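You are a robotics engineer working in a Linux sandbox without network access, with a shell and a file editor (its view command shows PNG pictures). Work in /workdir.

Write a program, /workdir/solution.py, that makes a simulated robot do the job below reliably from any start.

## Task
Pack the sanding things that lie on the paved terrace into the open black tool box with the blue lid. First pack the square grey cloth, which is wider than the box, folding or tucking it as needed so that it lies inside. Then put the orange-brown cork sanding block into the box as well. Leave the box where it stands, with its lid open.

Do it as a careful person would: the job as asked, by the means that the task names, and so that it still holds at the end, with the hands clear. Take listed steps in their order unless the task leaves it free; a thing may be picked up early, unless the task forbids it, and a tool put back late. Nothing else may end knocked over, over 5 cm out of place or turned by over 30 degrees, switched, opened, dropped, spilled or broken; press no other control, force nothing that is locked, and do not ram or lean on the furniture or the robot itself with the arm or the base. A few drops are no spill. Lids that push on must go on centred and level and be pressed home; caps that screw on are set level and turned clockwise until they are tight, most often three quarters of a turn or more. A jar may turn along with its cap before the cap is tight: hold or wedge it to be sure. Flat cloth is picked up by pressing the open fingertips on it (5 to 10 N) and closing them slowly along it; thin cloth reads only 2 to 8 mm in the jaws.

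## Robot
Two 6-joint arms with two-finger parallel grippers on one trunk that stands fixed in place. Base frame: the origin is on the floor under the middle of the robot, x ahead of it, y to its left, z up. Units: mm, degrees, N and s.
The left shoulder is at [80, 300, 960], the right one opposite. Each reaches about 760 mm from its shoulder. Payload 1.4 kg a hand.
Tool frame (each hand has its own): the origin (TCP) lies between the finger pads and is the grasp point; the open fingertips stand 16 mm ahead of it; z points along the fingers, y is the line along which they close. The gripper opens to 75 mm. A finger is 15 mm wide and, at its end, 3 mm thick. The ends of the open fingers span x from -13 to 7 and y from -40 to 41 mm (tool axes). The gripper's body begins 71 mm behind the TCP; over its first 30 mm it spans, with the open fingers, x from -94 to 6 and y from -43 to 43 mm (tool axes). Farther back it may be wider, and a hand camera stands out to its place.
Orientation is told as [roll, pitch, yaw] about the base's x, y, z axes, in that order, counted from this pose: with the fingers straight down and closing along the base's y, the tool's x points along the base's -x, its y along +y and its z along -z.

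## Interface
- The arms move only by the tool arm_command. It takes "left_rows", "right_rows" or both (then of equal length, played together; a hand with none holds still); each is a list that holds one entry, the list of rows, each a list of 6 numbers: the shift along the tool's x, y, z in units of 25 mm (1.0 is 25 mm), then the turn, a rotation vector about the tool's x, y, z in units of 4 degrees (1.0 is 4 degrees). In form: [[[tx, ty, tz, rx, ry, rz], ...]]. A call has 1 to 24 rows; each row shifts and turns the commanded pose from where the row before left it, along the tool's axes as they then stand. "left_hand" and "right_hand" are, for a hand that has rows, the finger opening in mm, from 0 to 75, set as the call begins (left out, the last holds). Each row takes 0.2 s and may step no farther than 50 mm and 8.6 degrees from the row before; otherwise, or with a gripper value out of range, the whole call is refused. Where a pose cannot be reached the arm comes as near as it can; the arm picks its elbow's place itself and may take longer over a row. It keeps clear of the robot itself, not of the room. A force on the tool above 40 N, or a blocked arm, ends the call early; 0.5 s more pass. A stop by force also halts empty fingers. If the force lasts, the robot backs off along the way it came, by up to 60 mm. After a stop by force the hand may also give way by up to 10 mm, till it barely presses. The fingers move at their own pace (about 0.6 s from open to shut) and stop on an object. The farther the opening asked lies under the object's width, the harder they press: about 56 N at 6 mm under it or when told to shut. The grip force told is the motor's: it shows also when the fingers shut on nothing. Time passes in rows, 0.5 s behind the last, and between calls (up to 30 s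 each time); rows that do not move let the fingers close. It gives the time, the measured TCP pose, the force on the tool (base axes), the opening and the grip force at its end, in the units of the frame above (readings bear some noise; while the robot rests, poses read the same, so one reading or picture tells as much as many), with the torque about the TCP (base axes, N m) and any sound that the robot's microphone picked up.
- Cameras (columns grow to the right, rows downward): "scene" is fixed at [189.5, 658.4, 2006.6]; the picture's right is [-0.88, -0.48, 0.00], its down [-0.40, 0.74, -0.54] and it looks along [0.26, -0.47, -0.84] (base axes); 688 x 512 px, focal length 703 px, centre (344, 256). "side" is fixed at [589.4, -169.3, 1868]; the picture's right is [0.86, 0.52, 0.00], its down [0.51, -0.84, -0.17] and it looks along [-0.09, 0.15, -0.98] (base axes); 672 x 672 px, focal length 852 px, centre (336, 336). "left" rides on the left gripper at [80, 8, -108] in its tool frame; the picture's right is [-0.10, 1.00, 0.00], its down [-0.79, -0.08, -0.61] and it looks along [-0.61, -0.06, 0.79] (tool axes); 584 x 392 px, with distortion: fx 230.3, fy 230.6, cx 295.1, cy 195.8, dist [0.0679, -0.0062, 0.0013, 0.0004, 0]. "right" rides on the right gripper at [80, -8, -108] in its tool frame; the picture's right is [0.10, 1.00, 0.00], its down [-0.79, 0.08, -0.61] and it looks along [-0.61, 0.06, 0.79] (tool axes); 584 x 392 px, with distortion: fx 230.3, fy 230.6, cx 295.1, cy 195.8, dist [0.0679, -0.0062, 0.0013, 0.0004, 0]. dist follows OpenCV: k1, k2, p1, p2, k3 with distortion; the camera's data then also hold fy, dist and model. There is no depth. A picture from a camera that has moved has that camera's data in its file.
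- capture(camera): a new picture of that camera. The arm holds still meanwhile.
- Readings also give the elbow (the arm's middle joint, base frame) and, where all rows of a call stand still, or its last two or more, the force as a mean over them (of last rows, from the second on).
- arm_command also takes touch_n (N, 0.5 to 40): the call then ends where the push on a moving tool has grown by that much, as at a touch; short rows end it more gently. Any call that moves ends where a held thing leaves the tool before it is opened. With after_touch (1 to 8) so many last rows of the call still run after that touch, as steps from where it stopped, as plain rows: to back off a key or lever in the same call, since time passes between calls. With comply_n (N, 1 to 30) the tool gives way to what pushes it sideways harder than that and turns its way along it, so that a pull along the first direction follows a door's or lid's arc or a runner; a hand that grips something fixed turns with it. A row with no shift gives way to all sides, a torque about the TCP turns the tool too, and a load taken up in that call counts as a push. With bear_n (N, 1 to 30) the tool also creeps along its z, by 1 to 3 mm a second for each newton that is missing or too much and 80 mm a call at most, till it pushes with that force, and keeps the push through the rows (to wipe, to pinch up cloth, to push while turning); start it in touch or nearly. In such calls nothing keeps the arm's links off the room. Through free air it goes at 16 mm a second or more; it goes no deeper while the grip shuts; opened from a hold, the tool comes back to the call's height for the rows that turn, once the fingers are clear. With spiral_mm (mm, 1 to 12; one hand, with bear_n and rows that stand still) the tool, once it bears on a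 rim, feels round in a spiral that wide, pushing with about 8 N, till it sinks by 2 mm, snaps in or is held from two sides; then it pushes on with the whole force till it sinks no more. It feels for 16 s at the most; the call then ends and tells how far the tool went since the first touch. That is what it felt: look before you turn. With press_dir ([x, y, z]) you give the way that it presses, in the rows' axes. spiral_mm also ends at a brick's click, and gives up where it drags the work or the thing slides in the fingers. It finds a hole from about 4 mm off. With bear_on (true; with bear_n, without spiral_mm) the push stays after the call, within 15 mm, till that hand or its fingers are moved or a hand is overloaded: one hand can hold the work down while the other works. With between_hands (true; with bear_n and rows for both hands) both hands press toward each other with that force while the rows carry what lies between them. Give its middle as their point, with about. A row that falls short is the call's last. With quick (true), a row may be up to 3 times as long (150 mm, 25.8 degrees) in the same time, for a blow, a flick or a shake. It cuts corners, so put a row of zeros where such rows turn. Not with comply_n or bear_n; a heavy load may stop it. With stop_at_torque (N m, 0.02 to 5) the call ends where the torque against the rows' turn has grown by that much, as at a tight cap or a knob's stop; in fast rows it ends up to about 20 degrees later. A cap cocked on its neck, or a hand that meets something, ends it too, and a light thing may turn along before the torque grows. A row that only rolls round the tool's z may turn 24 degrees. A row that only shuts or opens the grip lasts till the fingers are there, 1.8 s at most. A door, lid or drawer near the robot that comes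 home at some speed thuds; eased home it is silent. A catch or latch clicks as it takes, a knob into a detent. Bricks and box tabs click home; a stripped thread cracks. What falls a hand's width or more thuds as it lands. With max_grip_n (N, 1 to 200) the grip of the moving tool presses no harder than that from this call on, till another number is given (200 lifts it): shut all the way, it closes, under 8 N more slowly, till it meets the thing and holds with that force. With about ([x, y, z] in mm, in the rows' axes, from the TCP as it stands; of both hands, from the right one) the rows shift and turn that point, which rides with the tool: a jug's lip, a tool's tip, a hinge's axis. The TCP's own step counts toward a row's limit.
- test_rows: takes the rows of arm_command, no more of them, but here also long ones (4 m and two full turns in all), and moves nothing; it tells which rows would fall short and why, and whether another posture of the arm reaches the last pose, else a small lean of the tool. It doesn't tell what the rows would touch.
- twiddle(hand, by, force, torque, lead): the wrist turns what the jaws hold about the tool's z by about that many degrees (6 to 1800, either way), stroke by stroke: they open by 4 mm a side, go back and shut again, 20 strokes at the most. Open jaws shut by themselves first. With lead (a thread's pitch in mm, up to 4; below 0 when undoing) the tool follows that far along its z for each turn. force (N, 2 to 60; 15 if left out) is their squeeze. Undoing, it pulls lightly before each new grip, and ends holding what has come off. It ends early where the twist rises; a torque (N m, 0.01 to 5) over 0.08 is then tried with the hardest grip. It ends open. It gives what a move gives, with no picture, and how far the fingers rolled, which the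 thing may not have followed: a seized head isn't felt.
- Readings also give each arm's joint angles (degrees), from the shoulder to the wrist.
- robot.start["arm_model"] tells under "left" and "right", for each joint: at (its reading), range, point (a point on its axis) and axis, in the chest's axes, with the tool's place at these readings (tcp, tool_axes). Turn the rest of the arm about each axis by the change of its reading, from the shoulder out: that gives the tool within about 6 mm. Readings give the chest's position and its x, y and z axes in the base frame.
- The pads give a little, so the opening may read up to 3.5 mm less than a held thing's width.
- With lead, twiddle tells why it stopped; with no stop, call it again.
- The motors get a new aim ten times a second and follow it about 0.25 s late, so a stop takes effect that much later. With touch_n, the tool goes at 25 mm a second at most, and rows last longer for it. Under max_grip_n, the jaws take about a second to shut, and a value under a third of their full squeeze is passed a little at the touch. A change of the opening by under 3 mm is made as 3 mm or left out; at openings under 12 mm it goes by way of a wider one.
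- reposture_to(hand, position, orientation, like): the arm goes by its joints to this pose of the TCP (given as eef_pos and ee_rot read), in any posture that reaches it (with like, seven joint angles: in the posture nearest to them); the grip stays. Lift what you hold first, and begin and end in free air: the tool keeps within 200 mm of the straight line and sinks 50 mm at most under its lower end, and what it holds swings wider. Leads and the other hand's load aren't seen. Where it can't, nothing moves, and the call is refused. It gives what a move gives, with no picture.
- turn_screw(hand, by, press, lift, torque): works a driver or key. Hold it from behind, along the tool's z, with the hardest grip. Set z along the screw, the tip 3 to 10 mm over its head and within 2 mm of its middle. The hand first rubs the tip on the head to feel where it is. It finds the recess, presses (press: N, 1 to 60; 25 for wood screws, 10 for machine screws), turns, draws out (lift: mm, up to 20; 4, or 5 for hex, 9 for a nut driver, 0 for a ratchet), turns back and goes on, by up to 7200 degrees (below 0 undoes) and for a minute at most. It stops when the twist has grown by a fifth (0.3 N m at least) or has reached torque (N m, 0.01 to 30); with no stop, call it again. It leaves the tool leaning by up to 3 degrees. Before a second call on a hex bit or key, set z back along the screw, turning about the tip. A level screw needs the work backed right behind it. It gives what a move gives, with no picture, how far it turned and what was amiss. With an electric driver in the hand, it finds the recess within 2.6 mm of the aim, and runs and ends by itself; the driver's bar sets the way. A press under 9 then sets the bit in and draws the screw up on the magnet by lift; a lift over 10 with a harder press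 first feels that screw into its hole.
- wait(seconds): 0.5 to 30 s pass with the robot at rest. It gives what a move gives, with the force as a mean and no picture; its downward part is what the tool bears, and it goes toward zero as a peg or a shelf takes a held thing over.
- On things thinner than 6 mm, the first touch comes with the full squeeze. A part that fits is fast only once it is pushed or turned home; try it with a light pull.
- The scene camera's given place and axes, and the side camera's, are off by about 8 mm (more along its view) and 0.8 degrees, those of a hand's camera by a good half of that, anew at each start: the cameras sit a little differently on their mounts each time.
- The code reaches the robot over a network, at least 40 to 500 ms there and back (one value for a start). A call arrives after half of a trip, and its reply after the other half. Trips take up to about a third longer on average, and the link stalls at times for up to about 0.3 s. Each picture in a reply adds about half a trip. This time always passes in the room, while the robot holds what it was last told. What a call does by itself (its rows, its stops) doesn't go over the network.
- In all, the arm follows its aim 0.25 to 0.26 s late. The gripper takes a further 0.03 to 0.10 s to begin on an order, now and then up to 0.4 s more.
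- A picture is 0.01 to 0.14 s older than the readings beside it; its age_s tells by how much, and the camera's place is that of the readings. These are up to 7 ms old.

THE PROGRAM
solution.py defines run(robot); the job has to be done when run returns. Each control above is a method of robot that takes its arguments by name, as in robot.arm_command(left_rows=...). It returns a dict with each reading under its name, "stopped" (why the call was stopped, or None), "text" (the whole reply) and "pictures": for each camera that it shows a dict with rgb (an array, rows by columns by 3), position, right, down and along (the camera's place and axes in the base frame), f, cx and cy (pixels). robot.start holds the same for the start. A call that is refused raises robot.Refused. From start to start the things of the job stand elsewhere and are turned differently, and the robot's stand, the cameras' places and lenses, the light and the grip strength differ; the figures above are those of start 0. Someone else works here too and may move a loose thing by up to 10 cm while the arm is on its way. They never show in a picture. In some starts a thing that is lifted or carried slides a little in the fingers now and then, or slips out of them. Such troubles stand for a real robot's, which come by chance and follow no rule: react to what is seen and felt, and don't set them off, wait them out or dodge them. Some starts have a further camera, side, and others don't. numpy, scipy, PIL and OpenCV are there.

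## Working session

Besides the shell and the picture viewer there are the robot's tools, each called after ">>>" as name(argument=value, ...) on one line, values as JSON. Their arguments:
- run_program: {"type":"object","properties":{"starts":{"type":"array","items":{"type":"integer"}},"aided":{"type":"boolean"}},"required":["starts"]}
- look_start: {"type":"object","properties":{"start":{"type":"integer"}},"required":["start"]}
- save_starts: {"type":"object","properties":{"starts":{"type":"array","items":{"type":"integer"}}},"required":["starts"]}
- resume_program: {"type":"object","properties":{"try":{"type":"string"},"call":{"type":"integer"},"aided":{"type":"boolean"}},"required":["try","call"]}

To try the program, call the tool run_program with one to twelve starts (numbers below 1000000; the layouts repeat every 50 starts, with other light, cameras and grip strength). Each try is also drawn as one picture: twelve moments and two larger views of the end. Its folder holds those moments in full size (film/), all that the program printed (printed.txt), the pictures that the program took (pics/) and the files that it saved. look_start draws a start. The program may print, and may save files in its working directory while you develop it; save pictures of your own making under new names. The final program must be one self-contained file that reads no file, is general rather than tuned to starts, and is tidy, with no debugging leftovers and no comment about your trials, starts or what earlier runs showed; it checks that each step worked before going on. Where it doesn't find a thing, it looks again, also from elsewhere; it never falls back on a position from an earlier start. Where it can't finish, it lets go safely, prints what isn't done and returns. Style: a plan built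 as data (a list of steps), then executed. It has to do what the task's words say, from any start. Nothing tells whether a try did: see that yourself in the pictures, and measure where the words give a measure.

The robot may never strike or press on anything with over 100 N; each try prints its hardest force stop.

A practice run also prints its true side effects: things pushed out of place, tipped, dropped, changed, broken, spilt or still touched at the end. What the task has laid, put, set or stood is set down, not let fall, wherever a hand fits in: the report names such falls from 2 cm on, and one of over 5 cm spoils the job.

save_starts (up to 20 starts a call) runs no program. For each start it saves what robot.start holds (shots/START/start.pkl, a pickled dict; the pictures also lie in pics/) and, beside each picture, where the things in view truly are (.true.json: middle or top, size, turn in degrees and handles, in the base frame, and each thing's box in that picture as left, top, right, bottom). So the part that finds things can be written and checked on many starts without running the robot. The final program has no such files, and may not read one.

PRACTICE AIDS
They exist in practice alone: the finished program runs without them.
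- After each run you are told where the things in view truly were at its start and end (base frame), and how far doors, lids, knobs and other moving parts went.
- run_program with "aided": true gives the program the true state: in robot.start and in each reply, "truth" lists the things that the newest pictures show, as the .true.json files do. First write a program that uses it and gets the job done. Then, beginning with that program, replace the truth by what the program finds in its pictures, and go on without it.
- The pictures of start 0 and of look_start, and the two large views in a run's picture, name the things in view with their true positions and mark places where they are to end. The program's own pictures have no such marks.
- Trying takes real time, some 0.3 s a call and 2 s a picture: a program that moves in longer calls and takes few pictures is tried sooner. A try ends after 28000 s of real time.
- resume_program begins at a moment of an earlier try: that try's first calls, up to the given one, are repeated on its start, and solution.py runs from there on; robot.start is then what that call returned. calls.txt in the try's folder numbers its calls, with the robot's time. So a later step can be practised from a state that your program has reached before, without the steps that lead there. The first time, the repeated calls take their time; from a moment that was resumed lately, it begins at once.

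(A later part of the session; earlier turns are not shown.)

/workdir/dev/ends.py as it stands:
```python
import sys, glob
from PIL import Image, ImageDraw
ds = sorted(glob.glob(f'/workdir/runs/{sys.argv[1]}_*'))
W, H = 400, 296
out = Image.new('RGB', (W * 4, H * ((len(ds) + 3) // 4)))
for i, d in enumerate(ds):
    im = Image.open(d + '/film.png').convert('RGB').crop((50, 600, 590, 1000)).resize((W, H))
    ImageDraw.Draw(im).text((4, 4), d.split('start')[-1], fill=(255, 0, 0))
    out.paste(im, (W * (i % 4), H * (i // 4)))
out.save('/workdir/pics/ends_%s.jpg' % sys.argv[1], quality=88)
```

>>> run_program(starts=[300,301,302,303,304,305,306,307,308,309,310,311])

```text
start 300: the program ran to its end; ended at 204 s after 93 calls; force stops 0; side effects: none; picture: runs/040_start300/film.png
truly, at the start (base frame, mm): rag middle [609.0, 389.0, 803.0], its own corners [[747.0, 524.0, 803.0], [483.0, 528.0, 804.0], [476.0, 261.0, 803.0], [740.0, 258.0, 804.0]], 100% lying open; tool box middle [620.0, 20.0, 861.0], turned -90.0 degrees; sanding block middle [549.0, -259.0, 815.0], turned -56.0 degrees; started screw middle [770.0, -353.0, 845.0], turned -90.0 degrees; wood chip middle [778.0, 254.0, 801.0], turned 10.0 degrees; brown screw box left flap middle [798.0, 414.0, 910.0], turned to 6.0 degrees (shut 0.0, open 110.0); short batten middle [813.0, -353.0, 827.0], turned 0.0 degrees; pointed picket middle [769.0, -516.0, 809.0], turned -90.0 degrees
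truly, at the end (base frame, mm): rag middle [628.0, 115.0, 828.0], its own corners [[689.0, 88.0, 808.0], [600.0, 175.0, 810.0], [560.0, 140.0, 807.0], [593.0, 68.0, 806.0]], 29% lying open; tool box middle [620.0, 20.0, 861.0], turned -90.0 degrees; sanding block middle [647.0, -39.0, 819.0], turned -91.0 degrees
truly, parts that move: brown screw box left flap turns from 0 (shut) to 110 (open) degrees: 6 at the start, 6 to 6 on the way, 6 at the end; brown screw box lock tab turns from -89 (shut) to 110 (open) degrees: 22 at the start, 22 to 22 on the way, 22 at the end; tool box lid turns from 0 (shut) to 105 (open) degrees: 105 at the start, 105 to 105 on the way, 105 at the end; brown screw box lid turns from 0 (shut) to 170 (open) degrees: 177.2 at the start, 177.2 to 177.2 on the way, 177.2 at the end; brown screw box right flap turns from 0 (shut) to 110 (open) degrees: 14 at the start, 14 to 14 on the way, 14 at the end; tape hook slides from 0 (shut) to 56 (open) mm: 56 at the start, 56 to 56 on the way, 56 at the end
Done: the cloth and the sanding block lie in the tool box.

start 301: the program ran to its end; ended at 208 s after 88 calls; force stops 0; side effects: none; picture: runs/040_start301/film.png
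truly, at the start (base frame, mm): rag middle [459.0, 389.0, 803.0], its own corners [[597.0, 524.0, 803.0], [333.0, 528.0, 804.0], [326.0, 261.0, 803.0], [590.0, 258.0, 804.0]], 100% lying open; tool box middle [506.0, 25.0, 861.0], turned -89.0 degrees; sanding block middle [479.0, -335.0, 815.0], turned -15.0 degrees; started screw middle [620.0, -353.0, 845.0], turned -90.0 degrees; brown screw box left flap middle [648.0, 414.0, 910.0], turned to 6.0 degrees (shut 0.0, open 110.0); short batten middle [663.0, -353.0, 827.0], turned 0.0 degrees; brown screw box lock tab middle [703.0, 363.0, 912.0], turned to 22.0 degrees (shut -89.0, open 110.0); pointed picket middle [619.0, -516.0, 809.0], turned -90.0 degrees; started screw middle [708.0, -353.0, 845.0], turned -90.0 degrees; brown screw box middle [713.0, 392.0, 854.0], turned -18.0 degrees; wood chip middle [727.0, 303.0, 801.0], turned -40.0 degrees; brown screw box lid middle [738.0, 470.0, 913.0], turned to 177.2 degrees (shut 0.0, open 170.0); pointed picket middle [708.0, -516.0, 809.0], turned -90.0 degrees; brown screw box right flap middle [778.0, 370.0, 912.0], turned to 14.0 degrees (shut 0.0, open 110.0); wood chip middle [619.0, 617.0, 801.0], turned 25.0 degrees; tool box lid middle [681.0, 27.0, 1017.0], turned to 105.0 degrees (shut 0.0, open 105.0)
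truly, at the end (base frame, mm): rag middle [505.0, 121.0, 826.0], its own corners [[566.0, 76.0, 816.0], [553.0, 183.0, 806.0], [420.0, 111.0, 807.0], [450.0, 97.0, 811.0]], 35% lying open; tool box middle [506.0, 25.0, 861.0], turned -89.0 degrees; sanding block middle [505.0, -59.0, 819.0], turned 90.0 degrees
truly, parts that move: brown screw box left flap turns from 0 (shut) to 110 (open) degrees: 6 at the start, 6 to 6 on the way, 6 at the end; brown screw box lock tab turns from -89 (shut) to 110 (open) degrees: 22 at the start, 22 to 22 on the way, 22 at the end; brown screw box lid turns from 0 (shut) to 170 (open) degrees: 177.2 at the start, 177.2 to 177.2 on the way, 177.2 at the end; brown screw box right flap turns from 0 (shut) to 110 (open) degrees: 14 at the start, 14 to 14 on the way, 14 at the end; tool box lid turns from 0 (shut) to 105 (open) degrees: 105 at the start, 105 to 105 on the way, 105 at the end; tape hook slides from 0 (shut) to 56 (open) mm: 56 at the start, 56 to 56 on the way, 56 at the end; outer tape length slides from 0 (shut) to 56 (open) mm: 56 at the start, 56 to 56 on the way, 56 at the end; middle tape length slides from 0 (shut) to 56 (open) mm: 56 at the start, 56 to 56 on the way, 56 at the end
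Done: the cloth and the sanding block lie in the tool box.

start 302: the program ran to its end; ended at 292 s after 111 calls; force stops 0; side effects: none; picture: runs/040_start302/film.png
truly, at the start (base frame, mm): rag middle [609.0, 339.0, 803.0], its own corners [[747.0, 474.0, 803.0], [483.0, 478.0, 804.0], [476.0, 211.0, 803.0], [740.0, 208.0, 804.0]], 100% lying open; tool box middle [622.0, -54.0, 861.0], turned 97.0 degrees; sanding block middle [507.0, -351.0, 815.0], turned -116.0 degrees; tool box lid middle [449.0, -75.0, 1017.0], turned to 105.0 degrees (shut 0.0, open 105.0); started screw middle [770.0, -403.0, 845.0], turned -90.0 degrees; brown screw box left flap middle [798.0, 364.0, 910.0], turned to 6.0 degrees (shut 0.0, open 110.0); pointed picket middle [769.0, -566.0, 809.0], turned -90.0 degrees; short batten middle [813.0, -403.0, 827.0], turned 0.0 degrees
truly, at the end (base frame, mm): rag middle [617.0, 40.0, 836.0], its own corners [[655.0, 32.0, 807.0], [650.0, 12.0, 809.0], [589.0, 79.0, 808.0], [531.0, 62.0, 807.0]], 25% lying open; tool box middle [622.0, -54.0, 861.0], turned 97.0 degrees; sanding block middle [623.0, -186.0, 859.0], turned -172.0 degrees
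truly, parts that move: tool box lid turns from 0 (shut) to 105 (open) degrees: 105 at the start, 105 to 105 on the way, 105 at the end; brown screw box left flap turns from 0 (shut) to 110 (open) degrees: 6 at the start, 6 to 6 on the way, 6 at the end; brown screw box lock tab turns from -89 (shut) to 110 (open) degrees: 22 at the start, 22 to 22 on the way, 22 at the end; brown screw box lid turns from 0 (shut) to 170 (open) degrees: 177.2 at the start, 177.2 to 177.2 on the way, 177.2 at the end; brown screw box right flap turns from 0 (shut) to 110 (open) degrees: 14 at the start, 14 to 14 on the way, 14 at the end; tape hook slides from 0 (shut) to 56 (open) mm: 56 at the start, 56 to 56 on the way, 56 at the end; outer tape length slides from 0 (shut) to 56 (open) mm: 56 at the start, 56 to 56 on the way, 56 at the end; middle tape length slides from 0 (shut) to 56 (open) mm: 56 at the start, 56 to 56 on the way, 56 at the end
Could not grip the block: the sanding block has been moved
Done: the cloth and the sanding block lie in the tool box.

start 303: the program ran to its end; ended at 249 s after 99 calls; force stops 0; side effects: none; picture: runs/040_start303/film.png
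truly, at the start (base frame, mm): rag middle [509.0, 389.0, 803.0], its own corners [[647.0, 524.0, 803.0], [383.0, 528.0, 804.0], [376.0, 261.0, 803.0], [640.0, 258.0, 804.0]], 100% lying open; tool box middle [483.0, 21.0, 861.0], turned -71.0 degrees; sanding block middle [379.0, -290.0, 815.0], turned 63.0 degrees; started screw middle [670.0, -353.0, 845.0], turned -90.0 degrees; short batten middle [713.0, -353.0, 827.0], turned 0.0 degrees; brown screw box left flap middle [698.0, 414.0, 910.0], turned to 6.0 degrees (shut 0.0, open 110.0); pointed picket middle [669.0, -516.0, 809.0], turned -90.0 degrees; tool box lid middle [648.0, 79.0, 1017.0], turned to 105.0 degrees (shut 0.0, open 105.0); started screw middle [758.0, -353.0, 845.0], turned -90.0 degrees; brown screw box middle [763.0, 392.0, 854.0], turned -18.0 degrees; wood chip middle [777.0, 303.0, 801.0], turned -40.0 degrees; pointed picket middle [758.0, -516.0, 809.0], turned -90.0 degrees; brown screw box lid middle [788.0, 470.0, 913.0], turned to 177.2 degrees (shut 0.0, open 170.0); wood chip middle [669.0, 617.0, 801.0], turned 25.0 degrees
truly, at the end (base frame, mm): rag middle [442.0, 108.0, 831.0], its own corners [[496.0, 59.0, 807.0], [400.0, 100.0, 808.0], [394.0, 147.0, 811.0], [469.0, 57.0, 807.0]], 25% lying open; tool box middle [483.0, 21.0, 861.0], turned -71.0 degrees; sanding block middle [504.0, -32.0, 819.0], turned 109.0 degrees
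truly, parts that move: brown screw box left flap turns from 0 (shut) to 110 (open) degrees: 6 at the start, 6 to 6 on the way, 6 at the end; tool box lid turns from 0 (shut) to 105 (open) degrees: 105 at the start, 105 to 105 on the way, 105 at the end; brown screw box lid turns from 0 (shut) to 170 (open) degrees: 177.2 at the start, 177.2 to 177.2 on the way, 177.2 at the end; brown screw box lock tab turns from -89 (shut) to 110 (open) degrees: 22 at the start, 22 to 22 on the way, 22 at the end; brown screw box right flap turns from 0 (shut) to 110 (open) degrees: 14 at the start, 14 to 14 on the way, 14 at the end; tape hook slides from 0 (shut) to 56 (open) mm: 56 at the start, 56 to 56 on the way, 56 at the end
Could not grip the block: the sanding block has been moved
Done: the cloth and the sanding block lie in the tool box.

start 304: the program ran to its end; ended at 226 s after 85 calls; force stops 0; side effects: none; picture: runs/040_start304/film.png
truly, at the start (base frame, mm): rag middle [559.0, 389.0, 803.0], its own corners [[697.0, 524.0, 803.0], [433.0, 528.0, 804.0], [426.0, 261.0, 803.0], [690.0, 258.0, 804.0]], 100% lying open; tool box middle [576.0, -11.0, 861.0], turned -84.0 degrees; sanding block middle [510.0, -309.0, 815.0], turned -22.0 degrees; started screw middle [720.0, -353.0, 845.0], turned -90.0 degrees; short batten middle [763.0, -353.0, 827.0], turned 0.0 degrees; pointed picket middle [719.0, -516.0, 809.0], turned -90.0 degrees; started screw middle [808.0, -353.0, 845.0], turned -90.0 degrees; brown screw box middle [813.0, 392.0, 854.0], turned -18.0 degrees; wood chip middle [827.0, 303.0, 801.0], turned -40.0 degrees
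truly, at the end (base frame, mm): rag middle [568.0, 78.0, 831.0], its own corners [[657.0, 9.0, 809.0], [542.0, 121.0, 807.0], [505.0, 113.0, 809.0], [551.0, 59.0, 807.0]], 29% lying open; tool box middle [576.0, -11.0, 861.0], turned -84.0 degrees; sanding block middle [595.0, -68.0, 819.0], turned -84.0 degrees
truly, parts that move: brown screw box left flap turns from 0 (shut) to 110 (open) degrees: 6 at the start, 6 to 6 on the way, 6 at the end; tool box lid turns from 0 (shut) to 105 (open) degrees: 105 at the start, 105 to 105 on the way, 105 at the end; brown screw box lid turns from 0 (shut) to 170 (open) degrees: 177.2 at the start, 177.2 to 177.2 on the way, 177.2 at the end; brown screw box lock tab turns from -89 (shut) to 110 (open) degrees: 22 at the start, 22 to 22 on the way, 22 at the end; brown screw box right flap turns from 0 (shut) to 110 (open) degrees: 14 at the start, 14 to 14 on the way, 14 at the end; tape hook slides from 0 (shut) to 56 (open) mm: 56 at the start, 56 to 56 on the way, 56 at the end; inner tape length slides from 0 (shut) to 56 (open) mm: 56 at the start, 56 to 56 on the way, 56 at the end
Done: the cloth and the sanding block lie in the tool box.

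start 305: the program ran to its end; ended at 302 s after 120 calls; force stops 0; side effects: none; picture: runs/040_start305/film.png
truly, at the start (base frame, mm): rag middle [559.0, 339.0, 803.0], its own corners [[697.0, 474.0, 803.0], [433.0, 478.0, 804.0], [426.0, 211.0, 803.0], [690.0, 208.0, 804.0]], 100% lying open; tool box middle [505.0, -42.0, 861.0], turned -99.0 degrees; sanding block middle [624.0, -333.0, 815.0], turned 81.0 degrees; started screw middle [720.0, -403.0, 845.0], turned -90.0 degrees; brown screw box left flap middle [748.0, 364.0, 910.0], turned to 6.0 degrees (shut 0.0, open 110.0); short batten middle [763.0, -403.0, 827.0], turned 0.0 degrees; tool box lid middle [678.0, -69.0, 1017.0], turned to 105.0 degrees (shut 0.0, open 105.0); brown screw box lock tab middle [803.0, 313.0, 912.0], turned to 22.0 degrees (shut -89.0, open 110.0); pointed picket middle [719.0, -566.0, 809.0], turned -90.0 degrees; brown screw box middle [813.0, 342.0, 854.0], turned -18.0 degrees; started screw middle [808.0, -403.0, 845.0], turned -90.0 degrees; wood chip middle [719.0, 567.0, 801.0], turned 25.0 degrees; wood chip middle [827.0, 253.0, 801.0], turned -40.0 degrees
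truly, at the end (base frame, mm): rag middle [522.0, 43.0, 825.0], its own corners [[542.0, -50.0, 813.0], [592.0, 125.0, 808.0], [464.0, 42.0, 807.0], [450.0, 34.0, 809.0]], 35% lying open; tool box middle [505.0, -42.0, 861.0], turned -99.0 degrees; sanding block middle [490.0, -122.0, 819.0], turned -99.0 degrees
truly, parts that move: brown screw box left flap turns from 0 (shut) to 110 (open) degrees: 6 at the start, 6 to 6 on the way, 6 at the end; tool box lid turns from 0 (shut) to 105 (open) degrees: 105 at the start, 105 to 105 on the way, 105 at the end; brown screw box lock tab turns from -89 (shut) to 110 (open) degrees: 22 at the start, 22 to 22 on the way, 22 at the end; brown screw box lid turns from 0 (shut) to 170 (open) degrees: 177.2 at the start, 177.2 to 177.2 on the way, 177.2 at the end; brown screw box right flap turns from 0 (shut) to 110 (open) degrees: 14 at the start, 14 to 14 on the way, 14 at the end; tape hook slides from 0 (shut) to 56 (open) mm: 56 at the start, 56 to 56 on the way, 56 at the end; outer tape length slides from 0 (shut) to 56 (open) mm: 56 at the start, 56 to 56 on the way, 56 at the end
Done: the cloth and the sanding block lie in the tool box.

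start 306: the program ran to its end; ended at 208 s after 90 calls; force stops 0; side effects: none; picture: runs/040_start306/film.png
truly, at the start (base frame, mm): rag middle [509.0, 439.0, 803.0], its own corners [[647.0, 574.0, 803.0], [383.0, 578.0, 804.0], [376.0, 311.0, 803.0], [640.0, 308.0, 804.0]], 100% lying open; tool box middle [520.0, 70.0, 861.0], turned -90.0 degrees; sanding block middle [454.0, -264.0, 815.0], turned 36.0 degrees; pointed picket middle [669.0, -466.0, 809.0], turned -90.0 degrees; short batten middle [713.0, -303.0, 827.0], turned 0.0 degrees; started screw middle [758.0, -303.0, 845.0], turned -90.0 degrees; pointed picket middle [758.0, -466.0, 809.0], turned -90.0 degrees; brown screw box left flap middle [698.0, 464.0, 910.0], turned to 6.0 degrees (shut 0.0, open 110.0)
truly, at the end (base frame, mm): rag middle [528.0, 162.0, 833.0], its own corners [[546.0, 57.0, 806.0], [494.0, 217.0, 809.0], [495.0, 224.0, 809.0], [473.0, 146.0, 809.0]], 26% lying open; tool box middle [520.0, 70.0, 861.0], turned -90.0 degrees; sanding block middle [518.0, 13.0, 821.0], turned -83.0 degrees
truly, parts that move: brown screw box left flap turns from 0 (shut) to 110 (open) degrees: 6 at the start, 6 to 6 on the way, 6 at the end; brown screw box lock tab turns from -89 (shut) to 110 (open) degrees: 22 at the start, 22 to 22 on the way, 22 at the end; tool box lid turns from 0 (shut) to 105 (open) degrees: 105 at the start, 105 to 105 on the way, 105 at the end; brown screw box lid turns from 0 (shut) to 170 (open) degrees: 177.2 at the start, 177.2 to 177.2 on the way, 177.2 at the end; brown screw box right flap turns from 0 (shut) to 110 (open) degrees: 14 at the start, 14 to 14 on the way, 14 at the end; tape hook slides from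 0 (shut) to 56 (open) mm: 56 at the start, 56 to 56 on the way, 56 at the end
Done: the cloth and the sanding block lie in the tool box.

start 307: the program ran to its end; ended at 324 s after 125 calls; force stops 0; side effects: none; picture: runs/040_start307/film.png
truly, at the start (base frame, mm): rag middle [559.0, 339.0, 803.0], its own corners [[697.0, 474.0, 803.0], [433.0, 478.0, 804.0], [426.0, 211.0, 803.0], [690.0, 208.0, 804.0]], 100% lying open; tool box middle [588.0, -75.0, 861.0], turned 86.0 degrees; sanding block middle [495.0, -345.0, 815.0], turned 14.0 degrees; started screw middle [720.0, -403.0, 845.0], turned -90.0 degrees; wood chip middle [728.0, 204.0, 801.0], turned 10.0 degrees; brown screw box left flap middle [748.0, 364.0, 910.0], turned to 6.0 degrees (shut 0.0, open 110.0); tool box lid middle [414.0, -62.0, 1017.0], turned to 105.0 degrees (shut 0.0, open 105.0); pointed picket middle [719.0, -566.0, 809.0], turned -90.0 degrees; short batten middle [763.0, -403.0, 827.0], turned 0.0 degrees; brown screw box lock tab middle [803.0, 313.0, 912.0], turned to 22.0 degrees (shut -89.0, open 110.0); brown screw box middle [813.0, 342.0, 854.0], turned -18.0 degrees; started screw middle [808.0, -403.0, 845.0], turned -90.0 degrees; wood chip middle [827.0, 253.0, 801.0], turned -40.0 degrees
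truly, at the end (base frame, mm): rag middle [595.0, 13.0, 830.0], its own corners [[551.0, -37.0, 820.0], [684.0, -22.0, 807.0], [624.0, 31.0, 807.0], [534.0, 42.0, 808.0]], 27% lying open; tool box middle [588.0, -75.0, 861.0], turned 86.0 degrees; sanding block middle [576.0, -158.0, 819.0], turned 84.0 degrees
truly, parts that move: brown screw box left flap turns from 0 (shut) to 110 (open) degrees: 6 at the start, 6 to 6 on the way, 6 at the end; tool box lid turns from 0 (shut) to 105 (open) degrees: 105 at the start, 105 to 105 on the way, 105 at the end; brown screw box lock tab turns from -89 (shut) to 110 (open) degrees: 22 at the start, 22 to 22 on the way, 22 at the end; brown screw box lid turns from 0 (shut) to 170 (open) degrees: 177.2 at the start, 177.2 to 177.2 on the way, 177.2 at the end; brown screw box right flap turns from 0 (shut) to 110 (open) degrees: 14 at the start, 14 to 14 on the way, 14 at the end; tape hook slides from 0 (shut) to 56 (open) mm: 56 at the start, 56 to 56 on the way, 56 at the end
Could not slide the block into easy reach: the sanding block has been moved
Done: the cloth and the sanding block lie in the tool box.

start 308: the program ran to its end; ended at 301 s after 104 calls; force stops 0; side effects: none; picture: runs/040_start308/film.png
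truly, at the start (base frame, mm): rag middle [609.0, 439.0, 803.0], its own corners [[747.0, 574.0, 803.0], [483.0, 578.0, 804.0], [476.0, 311.0, 803.0], [740.0, 308.0, 804.0]], 100% lying open; tool box middle [571.0, 44.0, 861.0], turned 85.0 degrees; sanding block middle [549.0, -260.0, 815.0], turned -51.0 degrees; tool box lid middle [397.0, 59.0, 1017.0], turned to 105.0 degrees (shut 0.0, open 105.0); started screw middle [770.0, -303.0, 845.0], turned -90.0 degrees; pointed picket middle [769.0, -466.0, 809.0], turned -90.0 degrees; short batten middle [813.0, -303.0, 827.0], turned 0.0 degrees
truly, at the end (base frame, mm): rag middle [554.0, 132.0, 825.0], its own corners [[562.0, 71.0, 807.0], [617.0, 100.0, 807.0], [539.0, 177.0, 810.0], [495.0, 162.0, 806.0]], 26% lying open; tool box middle [571.0, 44.0, 861.0], turned 85.0 degrees; sanding block middle [582.0, -77.0, 819.0], turned 86.0 degrees
truly, parts that move: tool box lid turns from 0 (shut) to 105 (open) degrees: 105 at the start, 105 to 105 on the way, 105 at the end; brown screw box left flap turns from 0 (shut) to 110 (open) degrees: 6 at the start, 6 to 6 on the way, 6 at the end; brown screw box lock tab turns from -89 (shut) to 110 (open) degrees: 22 at the start, 22 to 22 on the way, 22 at the end; brown screw box lid turns from 0 (shut) to 170 (open) degrees: 177.2 at the start, 177.2 to 177.2 on the way, 177.2 at the end; brown screw box right flap turns from 0 (shut) to 110 (open) degrees: 14 at the start, 14 to 14 on the way, 14 at the end; tape hook slides from 0 (shut) to 56 (open) mm: 56 at the start, 56 to 56 on the way, 56 at the end; outer tape length slides from 0 (shut) to 56 (open) mm: 56 at the start, 56 to 56 on the way, 56 at the end
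Done: the cloth and the sanding block lie in the tool box.

start 309: the program ran to its end; ended at 234 s after 94 calls; force stops 0; side effects: none; picture: runs/040_start309/film.png
truly, at the start (base frame, mm): rag middle [609.0, 389.0, 803.0], its own corners [[747.0, 524.0, 803.0], [483.0, 528.0, 804.0], [476.0, 261.0, 803.0], [740.0, 258.0, 804.0]], 100% lying open; tool box middle [593.0, 35.0, 861.0], turned 85.0 degrees; sanding block middle [573.0, -358.0, 815.0], turned -53.0 degrees; tool box lid middle [419.0, 50.0, 1017.0], turned to 105.0 degrees (shut 0.0, open 105.0); started screw middle [770.0, -353.0, 845.0], turned -90.0 degrees; short batten middle [813.0, -353.0, 827.0], turned 0.0 degrees; pointed picket middle [769.0, -516.0, 809.0], turned -90.0 degrees
truly, at the end (base frame, mm): rag middle [570.0, 128.0, 825.0], its own corners [[579.0, 87.0, 806.0], [647.0, 83.0, 807.0], [537.0, 169.0, 809.0], [513.0, 150.0, 812.0]], 24% lying open; tool box middle [593.0, 35.0, 861.0], turned 85.0 degrees; sanding block middle [619.0, -86.0, 819.0], turned 85.0 degrees
truly, parts that move: tool box lid turns from 0 (shut) to 105 (open) degrees: 105 at the start, 105 to 105 on the way, 105 at the end; brown screw box left flap turns from 0 (shut) to 110 (open) degrees: 6 at the start, 6 to 6 on the way, 6 at the end; brown screw box lock tab turns from -89 (shut) to 110 (open) degrees: 22 at the start, 22 to 22 on the way, 22 at the end; brown screw box lid turns from 0 (shut) to 170 (open) degrees: 177.2 at the start, 177.2 to 177.2 on the way, 177.2 at the end; brown screw box right flap turns from 0 (shut) to 110 (open) degrees: 14 at the start, 14 to 14 on the way, 14 at the end; tape hook slides from 0 (shut) to 56 (open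) mm: 56 at the start, 56 to 56 on the way, 56 at the end
Done: the cloth and the sanding block lie in the tool box.

start 310: the program ran to its end; ended at 332 s after 123 calls; force stops 0; side effects: none; picture: runs/040_start310/film.png
truly, at the start (base frame, mm): rag middle [559.0, 389.0, 803.0], its own corners [[697.0, 524.0, 803.0], [433.0, 528.0, 804.0], [426.0, 261.0, 803.0], [690.0, 258.0, 804.0]], 100% lying open; tool box middle [570.0, 20.0, 861.0], turned -90.0 degrees; sanding block middle [600.0, -361.0, 815.0], turned -138.0 degrees; started screw middle [720.0, -353.0, 845.0], turned -90.0 degrees; brown screw box left flap middle [748.0, 414.0, 910.0], turned to 6.0 degrees (shut 0.0, open 110.0); short batten middle [763.0, -353.0, 827.0], turned 0.0 degrees; pointed picket middle [719.0, -516.0, 809.0], turned -90.0 degrees; brown screw box lock tab middle [803.0, 363.0, 912.0], turned to 22.0 degrees (shut -89.0, open 110.0); started screw middle [808.0, -353.0, 845.0], turned -90.0 degrees; brown screw box middle [813.0, 392.0, 854.0], turned -18.0 degrees; wood chip middle [827.0, 303.0, 801.0], turned -40.0 degrees
truly, at the end (base frame, mm): rag middle [566.0, 116.0, 832.0], its own corners [[569.0, 45.0, 808.0], [560.0, 169.0, 809.0], [497.0, 164.0, 807.0], [510.0, 62.0, 807.0]], 26% lying open; tool box middle [570.0, 20.0, 861.0], turned -90.0 degrees; sanding block middle [593.0, -45.0, 819.0], turned 102.0 degrees
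truly, parts that move: brown screw box left flap turns from 0 (shut) to 110 (open) degrees: 6 at the start, 6 to 6 on the way, 6 at the end; brown screw box lock tab turns from -89 (shut) to 110 (open) degrees: 22 at the start, 22 to 22 on the way, 22 at the end; tool box lid turns from 0 (shut) to 105 (open) degrees: 105 at the start, 105 to 105 on the way, 105 at the end; brown screw box lid turns from 0 (shut) to 170 (open) degrees: 177.2 at the start, 177.2 to 177.2 on the way, 177.2 at the end; brown screw box right flap turns from 0 (shut) to 110 (open) degrees: 14 at the start, 14 to 14 on the way, 14 at the end; tape hook slides from 0 (shut) to 56 (open) mm: 56 at the start, 56 to 56 on the way, 56 at the end
Could not lift the block: stopped in row 7 (right hand): the held thing left the tool; the commanded pose is now the measured one
Could not see that the block lies inside: it is not in the box
Could not grip the block: the sanding block has been moved
Done: the cloth and the sanding block lie in the tool box.

start 311: the program ran to its end; ended at 244 s after 90 calls; force stops 0; side effects: none; picture: runs/040_start311/film.png
truly, at the start (base frame, mm): rag middle [509.0, 339.0, 803.0], its own corners [[647.0, 474.0, 803.0], [383.0, 478.0, 804.0], [376.0, 211.0, 803.0], [640.0, 208.0, 804.0]], 100% lying open; tool box middle [541.0, -38.0, 861.0], turned 93.0 degrees; sanding block middle [451.0, -423.0, 815.0], turned -100.0 degrees; short batten middle [713.0, -403.0, 827.0], turned 0.0 degrees; brown screw box left flap middle [698.0, 364.0, 910.0], turned to 6.0 degrees (shut 0.0, open 110.0); pointed picket middle [669.0, -566.0, 809.0], turned -90.0 degrees; tool box lid middle [367.0, -47.0, 1017.0], turned to 105.0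 degrees (shut 0.0, open 105.0); brown screw box lock tab middle [753.0, 313.0, 912.0], turned to 22.0 degrees (shut -89.0, open 110.0); pointed picket middle [758.0, -566.0, 809.0], turned -90.0 degrees; brown screw box middle [763.0, 342.0, 854.0], turned -18.0 degrees; wood chip middle [669.0, 567.0, 801.0], turned 25.0 degrees; wood chip middle [777.0, 253.0, 801.0], turned -40.0 degrees; brown screw box lid middle [788.0, 420.0, 913.0], turned to 177.2 degrees (shut 0.0, open 170.0); short batten middle [859.0, -521.0, 809.0], turned -88.0 degrees; brown screw box right flap middle [828.0, 320.0, 912.0], turned to 14.0 degrees (shut 0.0, open 110.0)
truly, at the end (base frame, mm): rag middle [548.0, 49.0, 832.0], its own corners [[506.0, 15.0, 810.0], [588.0, 36.0, 810.0], [520.0, 74.0, 807.0], [483.0, 55.0, 812.0]], 20% lying open; tool box middle [541.0, -38.0, 861.0], turned 93.0 degrees; sanding block middle [539.0, -169.0, 859.0], turned -176.0 degrees
truly, parts that move: brown screw box left flap turns from 0 (shut) to 110 (open) degrees: 6 at the start, 6 to 6 on the way, 6 at the end; tool box lid turns from 0 (shut) to 105 (open) degrees: 105 at the start, 105 to 105 on the way, 105 at the end; brown screw box lock tab turns from -89 (shut) to 110 (open) degrees: 22 at the start, 22 to 22 on the way, 22 at the end; brown screw box lid turns from 0 (shut) to 170 (open) degrees: 177.2 at the start, 177.2 to 177.2 on the way, 177.2 at the end; brown screw box right flap turns from 0 (shut) to 110 (open) degrees: 14 at the start, 14 to 14 on the way, 14 at the end; tape hook slides from 0 (shut) to 56 (open) mm: 56 at the start, 56 to 56 on the way, 56 at the end; outer tape length slides from 0 (shut) to 56 (open) mm: 56 at the start, 56 to 56 on the way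, 56 at the end
Done: the cloth and the sanding block lie in the tool box.
```

```bash
cd /workdir && cmp solution.py dev/final_v3.py && echo same && cmp solution.py runs/040_start311/solution.py && echo "same as tried" && python dev/ends.py 040
```

```text
same
same as tried
```

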